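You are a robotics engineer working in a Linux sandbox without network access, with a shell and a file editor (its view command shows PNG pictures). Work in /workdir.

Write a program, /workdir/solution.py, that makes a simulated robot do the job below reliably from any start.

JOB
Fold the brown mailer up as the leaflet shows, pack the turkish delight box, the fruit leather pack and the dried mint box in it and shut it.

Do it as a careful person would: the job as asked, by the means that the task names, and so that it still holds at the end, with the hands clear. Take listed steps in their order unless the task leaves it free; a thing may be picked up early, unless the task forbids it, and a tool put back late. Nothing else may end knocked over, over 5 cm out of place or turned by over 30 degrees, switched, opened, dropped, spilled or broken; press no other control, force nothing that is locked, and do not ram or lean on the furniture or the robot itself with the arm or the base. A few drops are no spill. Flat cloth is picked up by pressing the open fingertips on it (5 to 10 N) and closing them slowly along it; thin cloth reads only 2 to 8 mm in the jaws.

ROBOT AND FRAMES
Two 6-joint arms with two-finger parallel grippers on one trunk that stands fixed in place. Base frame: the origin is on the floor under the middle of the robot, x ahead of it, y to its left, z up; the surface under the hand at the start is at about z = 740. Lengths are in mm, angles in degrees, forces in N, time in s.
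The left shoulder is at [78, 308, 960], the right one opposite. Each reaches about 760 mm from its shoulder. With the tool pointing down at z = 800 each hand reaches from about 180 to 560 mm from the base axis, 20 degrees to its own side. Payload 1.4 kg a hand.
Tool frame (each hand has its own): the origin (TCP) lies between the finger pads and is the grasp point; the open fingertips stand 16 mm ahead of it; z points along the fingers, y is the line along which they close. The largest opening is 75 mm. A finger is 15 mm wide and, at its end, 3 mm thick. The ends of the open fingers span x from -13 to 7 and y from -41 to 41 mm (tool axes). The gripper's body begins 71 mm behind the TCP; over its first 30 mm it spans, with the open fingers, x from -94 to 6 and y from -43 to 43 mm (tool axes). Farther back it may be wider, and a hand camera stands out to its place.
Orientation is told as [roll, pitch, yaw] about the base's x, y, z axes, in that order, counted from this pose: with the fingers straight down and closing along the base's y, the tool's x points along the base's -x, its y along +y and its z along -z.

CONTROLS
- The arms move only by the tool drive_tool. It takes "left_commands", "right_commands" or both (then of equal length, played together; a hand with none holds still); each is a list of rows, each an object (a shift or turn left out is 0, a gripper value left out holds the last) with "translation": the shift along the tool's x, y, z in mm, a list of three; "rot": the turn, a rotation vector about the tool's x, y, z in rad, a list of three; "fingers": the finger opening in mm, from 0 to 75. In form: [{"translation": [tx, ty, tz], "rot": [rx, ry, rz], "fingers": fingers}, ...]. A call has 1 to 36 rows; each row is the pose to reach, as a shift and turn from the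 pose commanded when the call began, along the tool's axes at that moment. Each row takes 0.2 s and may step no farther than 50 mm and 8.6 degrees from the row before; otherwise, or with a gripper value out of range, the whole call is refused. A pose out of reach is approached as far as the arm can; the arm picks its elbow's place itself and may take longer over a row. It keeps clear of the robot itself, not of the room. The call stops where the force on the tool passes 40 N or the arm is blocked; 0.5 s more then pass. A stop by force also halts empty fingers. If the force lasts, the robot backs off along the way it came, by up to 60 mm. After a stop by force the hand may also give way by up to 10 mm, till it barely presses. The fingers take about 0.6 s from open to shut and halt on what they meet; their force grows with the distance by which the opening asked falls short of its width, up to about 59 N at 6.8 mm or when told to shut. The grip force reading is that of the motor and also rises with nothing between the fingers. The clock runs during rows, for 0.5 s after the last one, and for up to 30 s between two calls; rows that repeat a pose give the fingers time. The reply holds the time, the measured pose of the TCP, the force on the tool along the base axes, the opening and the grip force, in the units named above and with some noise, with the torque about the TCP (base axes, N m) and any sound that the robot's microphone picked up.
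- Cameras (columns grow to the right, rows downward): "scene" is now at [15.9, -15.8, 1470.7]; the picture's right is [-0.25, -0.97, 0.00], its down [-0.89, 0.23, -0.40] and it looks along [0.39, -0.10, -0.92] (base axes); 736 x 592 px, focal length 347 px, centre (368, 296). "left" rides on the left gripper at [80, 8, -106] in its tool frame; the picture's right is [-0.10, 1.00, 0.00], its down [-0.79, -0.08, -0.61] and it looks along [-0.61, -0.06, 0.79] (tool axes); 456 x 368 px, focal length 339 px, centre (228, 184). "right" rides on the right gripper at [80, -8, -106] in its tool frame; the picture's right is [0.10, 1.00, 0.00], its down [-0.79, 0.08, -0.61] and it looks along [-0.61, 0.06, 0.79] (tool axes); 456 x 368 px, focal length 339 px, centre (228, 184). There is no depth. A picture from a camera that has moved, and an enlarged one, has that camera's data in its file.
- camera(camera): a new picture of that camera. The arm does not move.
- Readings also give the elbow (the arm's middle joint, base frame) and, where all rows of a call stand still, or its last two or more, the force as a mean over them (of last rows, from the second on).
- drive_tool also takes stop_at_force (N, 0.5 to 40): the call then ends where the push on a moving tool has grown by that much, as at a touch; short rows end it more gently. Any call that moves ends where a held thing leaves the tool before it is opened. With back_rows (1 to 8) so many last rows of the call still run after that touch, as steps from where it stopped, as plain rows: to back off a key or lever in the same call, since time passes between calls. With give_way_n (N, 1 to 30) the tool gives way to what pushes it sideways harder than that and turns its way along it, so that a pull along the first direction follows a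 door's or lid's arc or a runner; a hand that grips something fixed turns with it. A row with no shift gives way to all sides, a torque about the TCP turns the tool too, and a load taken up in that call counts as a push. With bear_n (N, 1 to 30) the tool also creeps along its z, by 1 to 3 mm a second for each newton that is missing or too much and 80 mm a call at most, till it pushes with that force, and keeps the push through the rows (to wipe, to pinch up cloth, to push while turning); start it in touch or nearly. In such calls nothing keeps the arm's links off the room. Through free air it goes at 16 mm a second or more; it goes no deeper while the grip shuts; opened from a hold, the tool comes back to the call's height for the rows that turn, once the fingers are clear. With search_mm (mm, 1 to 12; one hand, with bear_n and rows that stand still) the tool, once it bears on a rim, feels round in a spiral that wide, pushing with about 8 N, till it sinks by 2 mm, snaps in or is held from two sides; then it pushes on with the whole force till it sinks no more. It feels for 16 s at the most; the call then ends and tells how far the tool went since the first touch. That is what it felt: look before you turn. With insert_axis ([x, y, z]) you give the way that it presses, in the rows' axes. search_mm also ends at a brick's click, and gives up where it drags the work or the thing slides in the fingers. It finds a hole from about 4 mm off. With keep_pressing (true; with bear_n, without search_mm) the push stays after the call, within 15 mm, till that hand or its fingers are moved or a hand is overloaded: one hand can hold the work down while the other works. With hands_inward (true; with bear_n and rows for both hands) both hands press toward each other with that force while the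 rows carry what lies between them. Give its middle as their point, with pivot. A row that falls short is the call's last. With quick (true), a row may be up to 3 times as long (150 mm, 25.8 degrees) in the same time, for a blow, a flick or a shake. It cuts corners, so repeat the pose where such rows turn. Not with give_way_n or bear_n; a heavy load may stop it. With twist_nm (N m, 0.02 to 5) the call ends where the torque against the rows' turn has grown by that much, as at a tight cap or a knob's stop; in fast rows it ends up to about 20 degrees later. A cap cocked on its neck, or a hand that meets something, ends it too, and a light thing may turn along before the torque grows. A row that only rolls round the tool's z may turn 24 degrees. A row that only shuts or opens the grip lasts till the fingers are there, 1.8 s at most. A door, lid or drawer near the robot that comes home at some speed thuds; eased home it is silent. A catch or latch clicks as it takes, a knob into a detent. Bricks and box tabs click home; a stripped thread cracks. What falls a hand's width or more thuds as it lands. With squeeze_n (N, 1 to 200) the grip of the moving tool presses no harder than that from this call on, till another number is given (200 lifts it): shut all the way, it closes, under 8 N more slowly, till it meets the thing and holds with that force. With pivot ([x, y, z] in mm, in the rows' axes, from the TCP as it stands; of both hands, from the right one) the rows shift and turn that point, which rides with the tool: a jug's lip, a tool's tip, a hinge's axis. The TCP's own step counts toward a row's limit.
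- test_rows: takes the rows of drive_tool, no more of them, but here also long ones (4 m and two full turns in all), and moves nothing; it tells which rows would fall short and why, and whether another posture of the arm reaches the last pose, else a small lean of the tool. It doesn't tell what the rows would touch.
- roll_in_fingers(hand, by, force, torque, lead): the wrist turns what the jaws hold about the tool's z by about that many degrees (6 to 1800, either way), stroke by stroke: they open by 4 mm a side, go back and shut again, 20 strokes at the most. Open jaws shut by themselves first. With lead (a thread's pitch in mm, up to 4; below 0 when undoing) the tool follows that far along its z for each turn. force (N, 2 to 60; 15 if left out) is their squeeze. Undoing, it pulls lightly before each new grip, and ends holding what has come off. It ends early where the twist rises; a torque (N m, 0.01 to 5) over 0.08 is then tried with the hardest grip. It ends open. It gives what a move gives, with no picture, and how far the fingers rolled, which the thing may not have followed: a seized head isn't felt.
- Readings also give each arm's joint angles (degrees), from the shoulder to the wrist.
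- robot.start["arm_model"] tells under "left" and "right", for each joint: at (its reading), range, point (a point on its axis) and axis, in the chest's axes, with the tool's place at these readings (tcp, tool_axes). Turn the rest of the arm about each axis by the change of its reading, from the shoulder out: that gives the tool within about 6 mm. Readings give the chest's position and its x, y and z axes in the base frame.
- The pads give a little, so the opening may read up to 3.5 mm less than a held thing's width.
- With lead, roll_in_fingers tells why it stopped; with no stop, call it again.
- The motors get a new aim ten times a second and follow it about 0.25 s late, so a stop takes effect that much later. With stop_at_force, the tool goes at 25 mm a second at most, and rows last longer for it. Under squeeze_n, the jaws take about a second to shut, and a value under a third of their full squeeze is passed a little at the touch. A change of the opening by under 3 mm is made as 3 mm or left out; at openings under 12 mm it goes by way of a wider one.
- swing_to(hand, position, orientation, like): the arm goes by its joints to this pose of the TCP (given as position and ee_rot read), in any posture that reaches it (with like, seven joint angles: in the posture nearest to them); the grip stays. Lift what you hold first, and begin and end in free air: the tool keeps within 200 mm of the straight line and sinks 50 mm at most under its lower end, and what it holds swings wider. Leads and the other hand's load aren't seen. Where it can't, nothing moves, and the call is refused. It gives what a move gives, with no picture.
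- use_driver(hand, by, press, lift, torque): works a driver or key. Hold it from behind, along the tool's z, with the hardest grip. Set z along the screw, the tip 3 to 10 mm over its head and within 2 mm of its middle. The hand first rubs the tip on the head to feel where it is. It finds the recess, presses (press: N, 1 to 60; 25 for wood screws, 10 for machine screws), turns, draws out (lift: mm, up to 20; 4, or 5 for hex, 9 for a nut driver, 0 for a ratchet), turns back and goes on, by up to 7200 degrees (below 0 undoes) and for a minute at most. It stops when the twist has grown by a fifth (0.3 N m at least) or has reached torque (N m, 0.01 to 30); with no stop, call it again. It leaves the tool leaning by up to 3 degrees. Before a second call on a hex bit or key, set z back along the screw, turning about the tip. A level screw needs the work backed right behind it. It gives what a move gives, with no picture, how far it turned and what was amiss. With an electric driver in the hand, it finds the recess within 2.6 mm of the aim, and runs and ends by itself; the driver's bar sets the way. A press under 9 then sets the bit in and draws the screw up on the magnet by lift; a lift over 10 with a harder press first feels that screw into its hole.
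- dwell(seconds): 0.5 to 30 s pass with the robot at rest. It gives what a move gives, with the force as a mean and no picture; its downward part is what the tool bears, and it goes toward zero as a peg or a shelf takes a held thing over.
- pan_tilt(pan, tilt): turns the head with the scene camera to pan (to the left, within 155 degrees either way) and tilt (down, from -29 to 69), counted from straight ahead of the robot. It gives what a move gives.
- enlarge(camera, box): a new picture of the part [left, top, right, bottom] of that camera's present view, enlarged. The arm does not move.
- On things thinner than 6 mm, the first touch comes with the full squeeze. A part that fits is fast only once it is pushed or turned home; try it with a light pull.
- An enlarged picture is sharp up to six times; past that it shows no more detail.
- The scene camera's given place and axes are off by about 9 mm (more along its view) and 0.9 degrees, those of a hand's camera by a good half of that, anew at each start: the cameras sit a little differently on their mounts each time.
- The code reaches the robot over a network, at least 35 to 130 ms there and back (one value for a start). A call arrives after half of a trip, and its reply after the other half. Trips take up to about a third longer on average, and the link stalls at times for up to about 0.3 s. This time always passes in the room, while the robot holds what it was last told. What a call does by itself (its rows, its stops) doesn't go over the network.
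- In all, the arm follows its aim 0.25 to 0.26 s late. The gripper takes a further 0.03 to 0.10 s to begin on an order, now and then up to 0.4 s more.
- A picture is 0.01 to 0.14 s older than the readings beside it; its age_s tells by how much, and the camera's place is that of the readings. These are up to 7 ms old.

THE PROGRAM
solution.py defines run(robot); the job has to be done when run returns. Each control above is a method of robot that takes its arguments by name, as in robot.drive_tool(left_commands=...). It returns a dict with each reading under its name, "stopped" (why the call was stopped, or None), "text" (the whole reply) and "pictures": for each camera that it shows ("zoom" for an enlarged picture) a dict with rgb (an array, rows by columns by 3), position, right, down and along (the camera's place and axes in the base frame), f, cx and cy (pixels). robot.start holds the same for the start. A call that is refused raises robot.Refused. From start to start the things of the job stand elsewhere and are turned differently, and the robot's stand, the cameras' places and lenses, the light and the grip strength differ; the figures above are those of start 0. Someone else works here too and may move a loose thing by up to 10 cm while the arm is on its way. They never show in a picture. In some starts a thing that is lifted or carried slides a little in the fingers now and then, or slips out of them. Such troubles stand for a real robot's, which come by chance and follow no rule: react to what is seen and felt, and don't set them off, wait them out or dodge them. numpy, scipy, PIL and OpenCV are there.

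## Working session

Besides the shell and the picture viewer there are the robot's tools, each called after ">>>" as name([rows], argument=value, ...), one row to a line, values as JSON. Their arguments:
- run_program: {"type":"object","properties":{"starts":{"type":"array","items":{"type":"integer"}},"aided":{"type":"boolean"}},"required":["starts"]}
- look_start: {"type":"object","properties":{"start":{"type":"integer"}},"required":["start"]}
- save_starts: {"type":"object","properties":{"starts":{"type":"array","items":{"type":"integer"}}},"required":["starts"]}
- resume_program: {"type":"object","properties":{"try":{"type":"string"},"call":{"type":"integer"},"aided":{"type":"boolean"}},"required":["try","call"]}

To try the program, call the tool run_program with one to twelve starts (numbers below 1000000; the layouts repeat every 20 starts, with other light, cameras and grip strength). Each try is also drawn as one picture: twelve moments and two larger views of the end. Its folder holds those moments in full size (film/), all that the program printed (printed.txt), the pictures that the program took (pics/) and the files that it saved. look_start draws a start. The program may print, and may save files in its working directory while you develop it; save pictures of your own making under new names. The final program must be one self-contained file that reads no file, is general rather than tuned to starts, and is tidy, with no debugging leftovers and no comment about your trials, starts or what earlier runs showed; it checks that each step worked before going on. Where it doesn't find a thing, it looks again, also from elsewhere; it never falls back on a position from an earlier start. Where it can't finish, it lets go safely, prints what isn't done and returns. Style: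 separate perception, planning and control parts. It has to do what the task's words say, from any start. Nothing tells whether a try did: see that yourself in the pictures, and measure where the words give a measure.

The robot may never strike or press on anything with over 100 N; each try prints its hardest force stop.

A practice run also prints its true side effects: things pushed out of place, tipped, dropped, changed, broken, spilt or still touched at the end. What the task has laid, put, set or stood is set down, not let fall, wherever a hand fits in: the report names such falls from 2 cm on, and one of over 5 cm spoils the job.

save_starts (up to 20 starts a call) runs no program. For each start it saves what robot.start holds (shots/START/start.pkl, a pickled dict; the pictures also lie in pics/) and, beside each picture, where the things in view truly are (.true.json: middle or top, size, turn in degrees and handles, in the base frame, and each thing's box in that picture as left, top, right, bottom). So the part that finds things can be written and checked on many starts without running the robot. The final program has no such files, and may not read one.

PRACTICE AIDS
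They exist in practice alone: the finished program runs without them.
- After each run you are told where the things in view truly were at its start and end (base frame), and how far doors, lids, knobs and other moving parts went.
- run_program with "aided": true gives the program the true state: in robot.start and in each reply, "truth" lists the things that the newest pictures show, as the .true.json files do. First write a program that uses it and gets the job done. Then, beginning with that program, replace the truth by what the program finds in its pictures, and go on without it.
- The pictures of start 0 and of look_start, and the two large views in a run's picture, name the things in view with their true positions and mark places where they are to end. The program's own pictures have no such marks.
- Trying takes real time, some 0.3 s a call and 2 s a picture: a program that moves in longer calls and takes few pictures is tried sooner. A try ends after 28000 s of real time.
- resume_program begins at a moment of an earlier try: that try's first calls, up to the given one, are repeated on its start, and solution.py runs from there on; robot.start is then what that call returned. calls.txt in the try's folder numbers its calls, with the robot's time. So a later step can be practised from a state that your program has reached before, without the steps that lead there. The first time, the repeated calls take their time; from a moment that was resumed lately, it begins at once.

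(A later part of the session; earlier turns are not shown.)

```bash
cd /workdir; cat src/a_geometry* src/b_mailer* src/c_control*
```

```text
"""Folds the brown mailer up, packs the three things in it and shuts it.

The parts, in order: geometry, the mailer, control, perception, planning, the job.
Lengths are in mm, angles in degrees, forces in N. "Tip" is the point between the ends of the fingers.
"""
import copy
import itertools
import re
from collections import namedtuple
from contextlib import contextmanager

import cv2
import numpy as np
from scipy.ndimage import gaussian_filter1d
from scipy.optimize import least_squares
from scipy.spatial.transform import Rotation

HANDS = ('left', 'right')
SIDE = {'left': -1, 'right': 1}
OTHER = {'left': 'right', 'right': 'left'}
UP = np.array([0., 0., 1.])
TABLE = 740.


class Failure(Exception):
    """A step that could not be done."""


# ================================================================== geometry

def vec(*a):
    return np.array(a, float)


def unit(a):
    a = np.asarray(a, float)
    return a / max(np.linalg.norm(a), 1e-9)


def sin(deg):
    return np.sin(np.radians(deg))


def cos(deg):
    return np.cos(np.radians(deg))


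def cross(a, b):
    return vec(a[1] * b[2] - a[2] * b[1], a[2] * b[0] - a[0] * b[2], a[0] * b[1] - a[1] * b[0])


def spin(degrees):
    """The rotation matrix of a rotation vector."""
    return cv2.Rodrigues(np.radians(np.asarray(degrees, float)))[0]


def spin_of(rot):
    return Rotation.from_matrix(rot).as_rotvec(degrees=True)


def turn(axis, deg):
    return spin(unit(axis) * deg)


def wrapped(deg, period=360):
    return (deg + period / 2) % period - period / 2


def tool_axes(along, camera_side):
    """Tool orientation from the way the fingers point and the side that its camera is on."""
    z = unit(along)
    x = unit(np.asarray(camera_side, float) - np.dot(camera_side, z) * z)
    return np.column_stack([x, cross(z, x), z])


def inside(outline, points):
    """How far points lie inside a convex outline."""
    along = np.roll(outline, -1, 0)[:, :2] - outline[:, :2]
    normal = np.column_stack([-along[:, 1], along[:, 0]]) / np.linalg.norm(along, axis=1)[:, None]
    normal *= np.sign(normal[0] @ (outline.mean(0) - outline[0])[:2])
    return (points[..., :2] @ normal.T - (outline[:, :2] * normal).sum(1)).min(-1)


def overlap(a, b, gap):
    """Whether two convex outlines come nearer to each other than a gap."""
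    return any(inside(one, np.vstack([other, (other + np.roll(other, 1, 0)) / 2, other.mean(0)])).max() > -gap for one, other in ((a, b), (b, a)))


Way = namedtuple('Way', 'tip rot grip force point', defaults=(None, None, (0, 0, 0), (0, 0, 0)))
Way.__doc__ = 'A pose of the tip, the opening, and the force that a point of the tool (counted from the tip) shall exert.'


# ================================================================ the mailer

CARD = 3.
Panel = namedtuple('Panel', 'parent hinge out outline')


def _panels():
    """The blank laid flat: u to the right, v toward the lid. Each panel turns up about its hinge."""
    def mirrored(half):
        return half + [(-u, v) for u, v in half[::-1]]
    table = {
        'base': (None, (0, 0), (0, 0), mirrored([(93.4, -56.5), (93.4, 56.5)])),
        'front wall': ('base', (0, -56.5), (0, -1), mirrored([(90, -56.5), (90, -121.5)])),
        'back wall': ('base', (0, 56.5), (0, 1), mirrored([(90, 56.5), (90, 121.5)])),
        'lid': ('back wall', (0, 121.5), (0, 1), mirrored([(81.7, 121.5), (81.7, 231.8)])),
        'tuck flap': ('lid', (0, 231.8), (0, 1), mirrored([(77.2, 231.8), (77.2, 271), (71.5, 285), (57, 291)]))}
    ear = [(90, 120), (118, 117.6), (142.2, 103.8), (142.2, 63.5), (138.4, 59.6), (90, 59.5)]
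    wing = [(81.7, 124.4), (90, 125.6), (99.6, 129.7), (110, 136.8), (118.7, 145.6), (127.5, 156.8), (137, 170.3),
            (137, 205), (81.7, 224.4)]
    for hand, s in SIDE.items():
        for name, parent, hinge, outline in (
                (' front ear', 'front wall', 90, [(u, -v) for u, v in ear]),
                (' back ear', 'back wall', 90, ear),
                (' lid wing', 'lid', 81.7, wing),
                (' outer wall', 'base', 93.4, [(93.4, -58), (158.3, -58), (158.3, 58), (93.4, 58)]),
                (' wall top', hand + ' outer wall', 158.3, [(158.3, -56), (165.2, -56), (165.2, 56), (158.3, 56)]),
                (' inner wall', hand + ' wall top', 165.2, [(165.2, -54), (227.5, -50.7), (227.5, 50.7), (165.2, 54)])):
            table[hand + name] = (parent, (s * hinge, 0), (s, 0), [(s * u, v) for u, v in outline])
    return {name: Panel(parent, vec(*hinge, 0), vec(*out, 0), np.array([(u, v, 0) for u, v in outline], float))
            for name, (parent, hinge, out, outline) in table.items()}


PANELS = _panels()


def side_angles(hand, outer, top, inner):
    return {hand + ' outer wall': outer, hand + ' wall top': top, hand + ' inner wall': inner}


def sprung_back(angle):
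    """Where a crease comes to rest after it was held at this angle for some seconds."""
    return .635 * (angle - 12)


class Mailer:
    """Where the middle of the base lies, how it is turned, and how far each crease is bent."""

    def __init__(self, x, y, yaw, angles=None, lift=0.):
        self.origin, self.yaw, self.angles = vec(x, y, TABLE + lift), yaw, dict(angles or {})
        self.axes = turn(UP, yaw)
        self._places = {'base': (self.axes, self.origin + CARD / 2 * UP)}

    @property
    def pose(self):
        return vec(*self.origin[:2], self.yaw)

    def angle(self, name):
        return self.angles.get(name, 0.)

    def bent(self, angles):
        return Mailer(*self.pose, {**self.angles, **angles}, self.origin[2] - TABLE)

    def put(self, pose, lift=0.):
        return Mailer(*pose, self.angles, lift)

    def towards(self, other, count):
        """States that lead evenly from this one to another."""
        return [Mailer(*(self.pose + t * (other.pose - self.pose)),
                       {name: self.angle(name) + t * (other.angle(name) - self.angle(name)) for name in PANELS})
                for t in np.arange(1, count + 1) / count]

    def distance(self, other):
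        """How far the corners of the base lie from those of another state."""
        return np.linalg.norm(self.origin - other.origin) + 110 * np.radians(abs(wrapped(self.yaw - other.yaw)))

    def place(self, name):
        """Rotation and shift that take a flat panel, with z counted from its middle layer, to its present place."""
        if name not in self._places:
            panel = PANELS[name]
            rot, shift = self.place(panel.parent)
            fold = turn(cross(panel.out, UP), self.angle(name))
            self._places[name] = rot @ fold, shift + rot @ (panel.hinge - fold @ panel.hinge)
        return self._places[name]

    def on(self, name, points):
        rot, shift = self.place(name)
        return np.asarray(points, float) @ rot.T + shift

    def at(self, u, v, z):
        return self.origin + self.axes @ vec(u, v, z)

    def local(self, points):
        return (np.asarray(points) - self.origin) @ self.axes

    def tool(self, along, camera_side):
        return self.axes @ tool_axes(along, camera_side)

    def ride(self, way, other):
        """The way of a hand that goes along with the mailer to the place of another state."""
        rot = other.axes @ self.axes.T
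        return way._replace(tip=other.at(*self.local(way.tip)), rot=rot @ way.rot)

    def way(self, place, rot=None, grip=None, force=(0, 0, 0), point=(0, 0, 0)):
        return Way(self.at(*place), rot, grip, self.axes @ vec(*force), point)


# =================================================================== control

UPPER_ARM, FOREARM, WRIST_LINK, ELBOW_BEND = 264., 252.2, 74., 13.76
TIP = vec(0, 0, 16)                                    # from the TCP, in tool axes
WRIST = vec(-44.1, 0, -182.3)                          # from the tip, as are the next two
PALM = vec(6, 0, -87)
HULL = np.array([(x, y, z) for x, z in ((-94, -87), (-94, -110), (6, -87)) for y in (-43, 43)]
                + [(98, 0, -118), (-75, 0, -210), (-10, 0, -210), (0, 0, 0)], float)
POINTING_DOWN = np.diag([-1., 1., -1.])
JOINT_RANGE = np.array([[-148, 173], [-88, 118], [24, 175], [-88, 88], [2, 178], [-118, 118]], float)
JOINT_STIFFNESS = vec(80, 80, 80, 11, 11, 11)          # N m / rad
JOINT_FRICTION = vec(.3, .65, .45, .4, .4, .1)         # degrees by which a motor trails its command
JOINT_PLAY = vec(.16, 0, 0, .06, .03, 0)               # degrees by which a link trails its motor
LARGEST_TRIM = 1.6                                     # degrees that a joint may rest off its command in free air
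LONGEST_LEAD = 80                                      # mm that the command may run ahead of the tool


class Linkage:
    """The geometry of one arm. Its errors are those of the six joints' zeros and of the shoulder's place."""

    def __init__(self, hand, errors=np.zeros(9)):
        self.hand, self.zero = hand, errors[:6]
        self.shoulder = vec(60, -300 * SIDE[hand], 960) + errors[6:9]

    def inverse(self, tip, rot):
        """The motor angles for a pose, or None out of reach."""
        s, z = SIDE[self.hand], rot[:, 2]
        wrist = tip + rot @ WRIST - self.shoulder
        swing = np.degrees(np.arctan2(wrist[1], wrist[0]))
        out, across = vec(cos(swing), sin(swing), 0), vec(-sin(swing), cos(swing), 0)
        link = unit(z - (z @ across) * across)
        joint = wrist - WRIST_LINK * link
        r, h = joint @ out - 20, joint[2]
        d = np.hypot(r, h)
        if not UPPER_ARM - FOREARM < d < UPPER_ARM + FOREARM:
            return None
        lift = 90 - np.degrees(np.arctan2(h, r) + np.arccos((UPPER_ARM ** 2 + d * d - FOREARM ** 2) / (2 * UPPER_ARM * d)))
        elbow = 180 + ELBOW_BEND - np.degrees(np.arccos((UPPER_ARM ** 2 + FOREARM ** 2 - d * d) / (2 * UPPER_ARM * FOREARM)))
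        pitch = 180 - np.degrees(np.arctan2(link @ out, -link[2])) - lift - elbow
        yaw = 90 - s * np.degrees(np.arctan2(z @ across, z @ link))
        x = cross(across, link)
        roll = s * np.degrees(np.arctan2(rot[:, 0] @ cross(z, x), rot[:, 0] @ x))
        return vec(s * swing, lift, elbow, pitch, yaw, roll) - self.zero

    def forward(self, angles, point=(0, 0, 0)):
        """The tip, the tool's orientation, and the Jacobian (m / rad) of a point of the tool."""
        s, q = SIDE[self.hand], angles + self.zero
        out, across = vec(cos(s * q[0]), sin(s * q[0]), 0), vec(-sin(s * q[0]), cos(s * q[0]), 0)

        def link(deg):
            return sin(deg) * out + cos(deg) * UP
        lift = self.shoulder + 20 * out
        elbow = lift + UPPER_ARM * link(q[1])
        pitch = elbow + FOREARM * link(q[1] + q[2] - ELBOW_BEND)
        last = link(q[1] + q[2] + q[3])
        wrist = pitch + WRIST_LINK * last
        z = cos(s * (90 - q[4])) * last + sin(s * (90 - q[4])) * across
        unrolled = cross(across, last)
        x = cos(s * q[5]) * unrolled + sin(s * q[5]) * cross(z, unrolled)
        rot = np.column_stack([x, cross(z, x), z])
        tip = wrist - rot @ WRIST
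        axes = (self.shoulder, s * UP), (lift, across), (elbow, across), (pitch, across), (wrist, s * unrolled), (wrist, s * z)
        return tip, rot, np.column_stack([cross(axis, tip + rot @ point - on) / 1000 for on, axis in axes])

    def margin(self, tip, rot):
        """How far the joints stay from their limits."""
        q = self.inverse(tip, rot)
        return -90. if q is None else min((q - JOINT_RANGE[:, 0]).min(), (JOINT_RANGE[:, 1] - q).min())

    def solve(self, way):
        """The motor angles for a way, with the tool leaned outward or inward as little as is needed to get there."""
        across = cross(way.tip - self.shoulder, UP)
        for lean in sorted(np.arange(-30, 60, .5), key=abs):
            rot = turn(across, lean) @ way.rot
            if self.margin(way.tip, rot) >= 3:
                return self.inverse(way.tip, rot)
        raise Failure('%s is out of reach of the %s hand' % (np.round(way.tip), self.hand))


class Arms:
    """Moves the tips along paths, aiming off by what friction, sag and the wanted force bend the soft joints."""

    def __init__(self, robot):
        self.robot, self.reading, self.clicks = robot, robot.start, 0
        self.nominal = {hand: Linkage(hand) for hand in HANDS}
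        self.linkage = dict(self.nominal)
        self.trim = {hand: np.zeros(6) for hand in HANDS}
        self.drift = {hand: np.zeros(6) for hand in HANDS}
        self.command = {hand: self.told_pose(hand) for hand in HANDS}
        self.goal = {hand: Way(*self.pose(hand), self.width(hand), np.zeros(3), np.zeros(3)) for hand in HANDS}

    def told_pose(self, hand):
        rot = Rotation.from_euler('xyz', self.reading[hand + '_ee_rot'], degrees=True).as_matrix() @ POINTING_DOWN
        return np.array(self.reading[hand + '_position']) + rot @ TIP, rot

    def motors(self, hand):
        angles = self.nominal[hand].inverse(*self.told_pose(hand))
        return np.delete(self.reading[hand + '_joint angles'], 2) if angles is None else angles

    def joints(self, hand):
        return self.motors(hand) - JOINT_PLAY * self.drift[hand] / JOINT_FRICTION

    def pose(self, hand):
        return self.linkage[hand].forward(self.joints(hand))[:2]

    def width(self, hand):
        return float(np.clip(self.reading[hand + '_gripper_width'], 0, 75))

    def recalibrate(self, hand, errors):
        angles = self.linkage[hand].solve(self.goal[hand])
        self.linkage[hand] = Linkage(hand, errors)
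        tip, rot, _ = self.linkage[hand].forward(angles)
        self.goal[hand] = self.goal[hand]._replace(tip=tip, rot=rot)

    def settle(self, hand):
        """In free air: from now on aim off by as much as the hand has come to rest off its goal."""
        def wanted():
            return self.trim[hand] + self.linkage[hand].solve(self.goal[hand]) - self.joints(hand)
        if np.abs(wanted()).max() > LARGEST_TRIM:
            self._stay(hand)
            self.trim[hand] = np.zeros(6)
            self.move({hand: [self.goal[hand]]}, rest=2)
        self.trim[hand] = np.clip(wanted(), -LARGEST_TRIM, LARGEST_TRIM)

    def catch_up(self, *hands):
        """Lead hands that drag something on by as much as they trail their goals."""
        goals = {hand: self.goal[hand].tip for hand in hands}
        for _ in range(2):
            self.move({hand: [self.goal[hand]._replace(tip=self.goal[hand].tip + np.clip(goals[hand] - self.pose(hand)[0], -25, 25) * (1, 1, 0))]
                       for hand in hands}, step=8, rest=1, may_stop=True)

    def wait(self, seconds):
        self._take(self.robot.dwell(seconds=seconds))

    def swing(self, hand, *ways, start=None):
        """A path through these ways along which the joints turn evenly and the hand does not dip."""
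        def lowest(tip, rot):
            return (tip + HULL @ rot.T)[:, 2].min()
        path, a, linkage = [], start or self.goal[hand], self.linkage[hand]
        for b in ways:
            q0, q1 = linkage.solve(a), linkage.solve(b)
            floor = min(lowest(a.tip, a.rot), lowest(b.tip, b.rot))
            count = int(np.abs(q1 - q0).max() / 10) + 1
            for t in np.arange(1, count) / count:
                tip, rot, _ = linkage.forward(q0 + t * (q1 - q0))
                path.append(Way(tip + max(0, floor - lowest(tip, rot)) * UP, rot, b.grip))
            path.append(b)
            a = b
        return path

    def move(self, paths, step=35, rest=0, may_stop=False, **options):
        """Play {hand: [Way, ...]} at up to step mm a row, then rest for so many rows. Being held up is a failure, unless it may stop."""
        steps = {hand: self._steps(hand, path, step) for hand, path in paths.items()}
        count = max(len(s) for s in steps.values()) + rest
        steps = {hand: s + s[-1:] * (count - len(s)) for hand, s in steps.items()}
        for _ in range(6):
            steps, why = self._play(steps, options)
            if not steps:
                return
            if 'left the tool' not in why and (may_stop or 'out of reach' not in why):
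                break
            options = {}
        for hand in HANDS:
            self.goal[hand] = Way(*self.pose(hand), self.goal[hand].grip, np.zeros(3), np.zeros(3))
        if not may_stop:
            raise Failure(why)

    def _steps(self, hand, path, step):
        steps, a = [], self.goal[hand]
        for b in path:
            b = Way(vec(*b.tip), a.rot if b.rot is None else b.rot, a.grip if b.grip is None else b.grip, vec(*b.force), vec(*b.point))
            twist = spin_of(a.rot.T @ b.rot)
            count = int(np.ceil(max(1, np.linalg.norm(b.tip - a.tip) / step, np.linalg.norm(b.force - a.force) / (1 + step / 6),
                                    np.linalg.norm(twist) / min(7, 2 + step / 3), abs(b.grip - a.grip) / 25)))
            for t in np.arange(1, count + 1) / count:
                steps.append(Way(a.tip + t * (b.tip - a.tip), a.rot @ spin(t * twist), a.grip + t * (b.grip - a.grip),
                                 a.force + t * (b.force - a.force), a.point + t * (b.point - a.point)))
            a = b
        return steps

    def _aims(self, hand, steps):
        """For each row: the pose to command, the way that it serves, and the allowance for friction."""
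        linkage = self.linkage[hand]
        aims, drift, before, (tip0, rot0) = [], self.drift[hand], linkage.solve(self.goal[hand]), self.command[hand]
        for way in steps:
            q = linkage.solve(way)
            drift = np.clip(drift + 3 * (q - before), -JOINT_FRICTION, JOINT_FRICTION)
            before = q
            jacobian = linkage.forward(q, way.point)[2]
            bend = jacobian.T @ way.force / JOINT_STIFFNESS
            bend = np.degrees(bend) * min(1, LONGEST_LEAD / (1000 * np.linalg.norm(jacobian @ bend) + 1e-6))
            q = q + drift * (1 + JOINT_PLAY / JOINT_FRICTION) + self.trim[hand] + bend
            tip, rot, _ = self.nominal[hand].forward(np.clip(q, JOINT_RANGE[:, 0] - [0, 0, 6, 0, 0, 0], JOINT_RANGE[:, 1]))
            twist = spin_of(rot0.T @ rot)
            count = int(np.ceil(max(1, np.linalg.norm(tip - tip0) / 46, np.linalg.norm(twist) / 8.3)))
            aims += [(tip0 + t * (tip - tip0), rot0 @ spin(t * twist), way, drift) for t in np.arange(1, count + 1) / count]
            tip0, rot0 = tip, rot
        return aims

    def _play(self, steps, options):
        """Drive through the steps. After a stop, return those that are left, for both hands."""
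        aims = {hand: self._aims(hand, s) for hand, s in steps.items()}
        count = max(len(a) for a in aims.values())
        aims = {hand: a + a[-1:] * (count - len(a)) for hand, a in aims.items()}
        for first in range(0, count, 36):
            rows = {}
            for hand, a in aims.items():
                tip0, rot0 = self.command[hand]
                rows[hand + '_commands'] = [
                    {'translation': (rot0.T @ (tip - rot @ TIP - tip0) + TIP).tolist(),
                     'rot': np.radians(spin_of(rot0.T @ rot)).tolist(), 'fingers': float(np.clip(way.grip, 0, 75))}
                    for tip, rot, way, _ in a[first:first + 36]]
            self._take(self.robot.drive_tool(**rows, **options))
            short = re.findall(r'((left|right) hand out of reach.*)', self.reading['text'])
            why = self.reading['stopped'] or ' '.join(line for line, _ in short)
            last = min([count - first, 36] + [int(row) for row in re.findall(r'row (\d+)', why)]) + first - 1
            for hand, a in aims.items():
                tip, rot, self.goal[hand], self.drift[hand] = a[last]
                self.command[hand] = tip, rot
            for hand in HANDS if self.reading['stopped'] else [hand for _, hand in short]:
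                self._stay(hand)
            if why:
                rest = slice(min(last + 1, count - 1), None)
                return {hand: [a[2] for a in aims[hand][rest]] if hand in aims else [self.goal[hand]] for hand in HANDS}, why
        return None, None

    def _stay(self, hand):
        """Make the measured pose the commanded one, when that is no longer known."""
        self.command[hand] = self.told_pose(hand)
        try:
            self._take(self.robot.swing_to(hand=hand, position=list(self.reading[hand + '_position']),
                                           orientation=list(self.reading[hand + '_ee_rot']), like=list(self.reading[hand + '_joint angles'])))
        except self.robot.Refused:
            pass

    def _take(self, reading):
        self.reading = reading
        self.clicks += ' '.join(re.findall('heard:.*', reading['text'])).count('click')
```

>>> resume_program(try="runs/114_start115", call=381, aided=true)

```text
start 115: the program ran to its end; ended at 1034 s after 29 calls; force stops 1, the hardest at 43 N; side effects: parcel front is still touched; parcel left side is still touched; parcel left inner is still touched; parcel left roll is still touched; picture: runs/116_start115/film.png
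truly, at the start (base frame, mm): brown mailer middle [336.0, -293.0, 741.0], turned -75.0 degrees; turkish delight box middle [534.0, 57.0, 751.0], turned 174.0 degrees; brown mailer inside top [340.0, -292.0, 743.0], turned -75.0 degrees; fruit leather pack middle [450.0, -56.0, 749.0], turned -95.0 degrees; dried mint box middle [333.0, 87.0, 749.0], turned -4.0 degrees; brown mailer left outer wall middle [304.0, -171.0, 741.0], turned to -0.0 degrees (shut 90.0, open 0.0); brown mailer left front ear middle [222.0, -205.0, 741.0], turned to -0.0 degrees (shut 90.0, open 0.0); brown mailer left wall top middle [295.0, -137.0, 741.0], turned to 0.0 degrees (shut 90.0, open 0.0); brown mailer front wall middle [251.0, -316.0, 741.0], turned to 0.0 degrees (shut 90.0, open 0.0); brown mailer left back ear middle [391.0, -160.0, 741.0], turned to 0.0 degrees (shut 90.0, open 0.0); brown mailer back wall middle [423.0, -270.0, 741.0], turned to -0.0 degrees (shut 90.0, open 0.0); brown mailer left inner wall middle [286.0, -103.0, 741.0], turned to 0.0 degrees (shut 90.0, open 0.0); brown mailer left lid wing middle [480.0, -145.0, 741.0], turned to 0.0 degrees (shut 90.0, open 0.0); brown mailer right outer wall middle [369.0, -415.0, 741.0], turned to -0.0 degrees (shut 90.0, open 0.0); brown mailer lid middle [507.0, -248.0, 741.0], turned to -0.0 degrees (shut 90.0, open 0.0); brown mailer right front ear middle [281.0, -427.0, 741.0], turned to -0.0 degrees (shut 90.0, open 0.0)
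truly, at the end (base frame, mm): brown mailer middle [367.0, 17.0, 742.0], turned -87.0 degrees; turkish delight box middle [319.0, 416.0, 751.0], turned 120.0 degrees; brown mailer inside top [371.0, 17.0, 743.0], turned -87.0 degrees; brown mailer left outer wall middle [363.0, 110.0, 774.0], turned to 89.6 degrees (shut 90.0, open 0.0); brown mailer left inner wall middle [363.0, 103.0, 775.0], turned to 90.7 degrees (shut 90.0, open 0.0); brown mailer left wall top middle [363.0, 107.0, 807.0], turned to 89.7 degrees (shut 90.0, open 0.0); brown mailer front wall middle [311.0, 14.0, 774.0], turned to 89.6 degrees (shut 90.0, open 0.0); brown mailer right wall top middle [371.0, -74.0, 807.0], turned to 80.8 degrees (shut 90.0, open 0.0); brown mailer right inner wall middle [371.0, -70.0, 776.0], turned to 98.5 degrees (shut 90.0, open 0.0); brown mailer right outer wall middle [371.0, -77.0, 774.0], turned to 89.6 degrees (shut 90.0, open 0.0); brown mailer back wall middle [424.0, 19.0, 775.0], turned to 89.3 degrees (shut 90.0, open 0.0); brown mailer left lid wing middle [421.0, 125.0, 862.0], turned to 1.0 degrees (shut 90.0, open 0.0); brown mailer lid middle [426.0, 19.0, 862.0], turned to -1.3 degrees (shut 90.0, open 0.0); brown mailer right lid wing middle [431.0, -87.0, 862.0], turned to 0.9 degrees (shut 90.0, open 0.0); brown mailer tuck flap middle [429.0, 19.0, 946.0], turned to 0.2 degrees (shut 90.0, open 0.0)
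truly, parts that move: brown mailer left outer wall turns from 90 (shut) to 0 (open) degrees: -0 at the start, -5 to 90.5 on the way, 89.6 at the end; brown mailer left front ear turns from 90 (shut) to 0 (open) degrees: -0 at the start, -28.9 to 138 on the way, 89.5 at the end; brown mailer left wall top turns from 90 (shut) to 0 (open) degrees: 0 at the start, -0.1 to 89.7 on the way, 89.7 at the end; brown mailer front wall turns from 90 (shut) to 0 (open) degrees: 0 at the start, -0.1 to 148.8 on the way, 89.6 at the end; brown mailer left back ear turns from 90 (shut) to 0 (open) degrees: 0 at the start, 0 to 123.3 on the way, 89.5 at the end; brown mailer back wall turns from 90 (shut) to 0 (open) degrees: -0 at the start, -4.1 to 89.3 on the way, 89.3 at the end; brown mailer left inner wall turns from 90 (shut) to 0 (open) degrees: 0 at the start, -0.1 to 122.7 on the way, 90.7 at the end; brown mailer left lid wing turns from 90 (shut) to 0 (open) degrees: 0 at the start, 0 to 1.2 on the way, 1 at the end
12 lock the left side t=981
  [384] lock_side:1882 [365.9  -2.5 -86.5] t0 lid=-1 tuck=3? low=47? liw=36 rwt=81 riw=98 err [ 0.3  0.9 -1. ] lid-0 tuck+0 low+0
  squeeze  [ 5 -2 -1] t1 90/57/123/90/90 in [86 18 28] out [94 18 28] e [-2 -8 -6] w8.1 f [-3 -1 -3] 0
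  14,0     [ 4 -1  0] t0 90/80/100/90/90 in [85 23 23] out [95 23 23] e [ 2  1 -1] w9.5 f [ 3 -7 18] 0
        lag 34.0 F [  2.   6. -16.] z [  0.  75. -66.] palm [-89. -42.  76.]
  23,0     [ 4 -1  0] t0 90/83/97/90/90 in [86 22 22] out [95 22 22] e [ 1 -1 -1] w9.2 f [  2 -10  26] 0
        lag 61.0 F [  1.   9. -25.] z [  1.  75. -66.] palm [-90. -43.  76.]
  29,0     [ 4 -1  0] t0 90/86/95/90/90 in [88 21 19] out [97 21 19] e [ 2 -1 -3] w9.2 f [ 0 -9 29] 0
        lag 76.0 F [  1.   8. -28.] z [  0.  75. -67.] palm [-92. -44.  73.]
  34,0     [ 4 -2  0] t0 90/89/91/90/90 in [89 21 18] out [99 21 18] e [ 0  0 -1] w9.2 f [  0 -13  34] 0
        lag 90.0 F [  1.  10. -34.] z [  0.  75. -66.] palm [-92. -44.  72.]
  dwell    [ 4 -2  0] t0 90/90/91/90/90 in [89 22 18] out [99 22 18] e [ 0  0 -1] w9.2 f [  1 -10  34] 0
  dwell    [ 5 -2  0] t0 90/90/91/90/90 in [89 21 18] out [98 21 18] e [ 0  1 -1] w9.2 f [ 1 -9 35] 0
  dwell    [ 5 -2  0] t0 90/90/91/90/90 in [89 21 18] out [98 21 18] e [ 0  1 -1] w9.2 f [  2 -11  34] 0
  dwell    [ 5 -2 -1] t0 90/90/91/90/90 in [89 20 18] out [99 20 18] e [ 0  1 -1] w9.5 f [ 1 -9 34] 0
   STOP 407 roll_side:2173<lock_side:1884 stopped in row 3 (left hand): the force on the tool passed its limit at 43 N (the readings are from after the 
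  37       [ 6 -1  0] t0 90/90/91/90/90 in [84 24 24] out [94 24 24] e [0 0 0] w9.5 f [0 0 1] 0
        lag 1.0 F [ 0.  1. -1.] z [  2.  76. -65.] palm [-89. -41.  76.]
```

>>> resume_program(try="runs/114_start117", call=289, aided=true)

```text
start 117: the program ran to its end; ended at 834 s after 37 calls; force stops 0; side effects: parcel left back ear is still touched; parcel right side is still touched; parcel right inner is still touched; parcel right roll is still touched; picture: runs/117_start117/film.png
truly, at the start (base frame, mm): brown mailer middle [463.0, -186.0, 741.0], turned -88.0 degrees; turkish delight box middle [621.0, 185.0, 751.0], turned 163.0 degrees; brown mailer inside top [467.0, -186.0, 743.0], turned -88.0 degrees; fruit leather pack middle [557.0, 38.0, 749.0], turned -66.0 degrees; dried mint box middle [380.0, 206.0, 749.0], turned 178.0 degrees; brown mailer front wall middle [375.0, -190.0, 741.0], turned to 0.0 degrees (shut 90.0, open 0.0); brown mailer left front ear middle [371.0, -75.0, 741.0], turned to -0.0 degrees (shut 90.0, open 0.0); brown mailer right front ear middle [380.0, -305.0, 741.0], turned to -0.0 degrees (shut 90.0, open 0.0); brown mailer left outer wall middle [458.0, -60.0, 741.0], turned to -0.0 degrees (shut 90.0, open 0.0); brown mailer right outer wall middle [468.0, -312.0, 741.0], turned to -0.0 degrees (shut 90.0, open 0.0); brown mailer left wall top middle [457.0, -25.0, 741.0], turned to 0.0 degrees (shut 90.0, open 0.0); brown mailer right wall top middle [470.0, -348.0, 741.0], turned to 0.0 degrees (shut 90.0, open 0.0); brown mailer back wall middle [552.0, -183.0, 741.0], turned to -0.0 degrees (shut 90.0, open 0.0); brown mailer left inner wall middle [455.0, 11.0, 741.0],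 turned to 0.0 degrees (shut 90.0, open 0.0); brown mailer right inner wall middle [471.0, -383.0, 741.0], turned to 0.0 degrees (shut 90.0, open 0.0); brown mailer left back ear middle [546.0, -68.0, 741.0], turned to 0.0 degrees (shut 90.0, open 0.0)
truly, at the end (base frame, mm): brown mailer middle [360.0, 7.0, 741.0], turned -85.0 degrees; turkish delight box middle [621.0, 185.0, 751.0], turned 163.0 degrees; brown mailer inside top [364.0, 8.0, 743.0], turned -85.0 degrees; dried mint box middle [405.0, 383.0, 749.0], turned 93.0 degrees; brown mailer right outer wall middle [368.0, -86.0, 774.0], turned to 89.7 degrees (shut 90.0, open 0.0); brown mailer right wall top middle [368.0, -83.0, 807.0], turned to 80.5 degrees (shut 90.0, open 0.0); brown mailer right front ear middle [333.0, -85.0, 775.0], turned to 89.5 degrees (shut 90.0, open 0.0); brown mailer left front ear middle [318.0, 98.0, 775.0], turned to 80.5 degrees (shut 90.0, open 0.0); brown mailer left outer wall middle [350.0, 133.0, 742.0], turned to 0.2 degrees (shut 90.0, open 0.0); brown mailer left lid wing middle [419.0, 118.0, 861.0], turned to 0.9 degrees (shut 90.0, open 0.0); brown mailer left wall top middle [347.0, 169.0, 742.0], turned to -0.1 degrees (shut 90.0, open 0.0); brown mailer back wall middle [420.0, 12.0, 774.0], turned to 84.6 degrees (shut 90.0, open 0.0); brown mailer right lid wing middle [435.0, -93.0, 861.0], turned to 1.1 degrees (shut 90.0, open 0.0); brown mailer front wall middle [301.0, 3.0, 774.0], turned to 84.7 degrees (shut 90.0, open 0.0); brown mailer left inner wall middle [345.0, 204.0, 742.0], turned to 0.0 degrees (shut 90.0, open 0.0); brown mailer lid middle [428.0, 13.0, 861.0], turned to 0.3 degrees (shut 90.0, open 0.0)
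truly, parts that move: brown mailer front wall turns from 90 (shut) to 0 (open) degrees: 0 at the start, 0 to 144.8 on the way, 84.7 at the end; brown mailer left front ear turns from 90 (shut) to 0 (open) degrees: -0 at the start, -18.6 to 137.9 on the way, 80.5 at the end; brown mailer right front ear turns from 90 (shut) to 0 (open) degrees: -0 at the start, -18.6 to 137.9 on the way, 89.5 at the end; brown mailer left outer wall turns from 90 (shut) to 0 (open) degrees: -0 at the start, -0.1 to 0.7 on the way, 0.2 at the end; brown mailer right outer wall turns from 90 (shut) to 0 (open) degrees: -0 at the start, -2.6 to 90.5 on the way, 89.7 at the end; brown mailer left wall top turns from 90 (shut) to 0 (open) degrees: 0 at the start, -0.1 to 0 on the way, -0.1 at the end; brown mailer right wall top turns from 90 (shut) to 0 (open) degrees: 0 at the start, -0.2 to 80.5 on the way, 80.5 at the end; brown mailer back wall turns from 90 (shut) to 0 (open) degrees: -0 at the start, -7.7 to 84.6 on the way, 84.6 at the end
10 lock the right side t=746
  [292] unhold:1473<raise_back_wall:1825 [355.3   1.4 -89.2] t0 F=86 err [ 0.2 -0.9  0.6] F-1
  [294] pin:1477<raise_back_wall:1826 [355.3   1.4 -89.2] t0 err [ 0.2 -0.9  0.6] 
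  [312] lock_side:1882 [355.3   3.4 -87.2] t0 lid=0 tuck=5? row=44? err [-0.3 -1.6  0.4] lid+0 tuck+0 row+0
  squeeze  [3 2 1] t0 90/57/123/90/90 in [87 19 28] out [96 19 28] e [ 0 -9 -6] w8.2 f [-1  0 -1] 0
  14,0     [3 2 2] t0 90/64/116/90/90 in [88 17 23] out [97 17 23] e [1 0 0] w9.0 f [ 0 -1  7] 0
        lag 32.0 F [-0.  2. -8.] z [ -0.  75. -66.] palm [ 91. -46.  76.]
  23,0     [3 2 2] t0 90/64/116/90/90 in [88 17 22] out [97 16 22] e [ 0 -1 -2] w9.0 f [ 0 -2 14] 0
        lag 56.0 F [  1.   2. -14.] z [ -0.  75. -66.] palm [ 91. -47.  75.]
  29,0     [3 2 2] t0 90/77/103/90/90 in [89 17 20] out [98 17 20] e [ 1  0 -2] w9.2 f [ 0 -5 22] 0
        lag 75.0 F [ -2.   4. -24.] z [  0.  75. -66.] palm [ 91. -46.  73.]
    325 heard: click, click
  34,0     [3 2 2] t0 90/80/100/90/90 in [90 15 15] out [99 14 15] e [ 0 -2 -5] w9.2 f [-1 -8 29] 2
        lag 88.0 F [ -0.   7. -29.] z [  1.  75. -67.] palm [ 92. -48.  69.]
```

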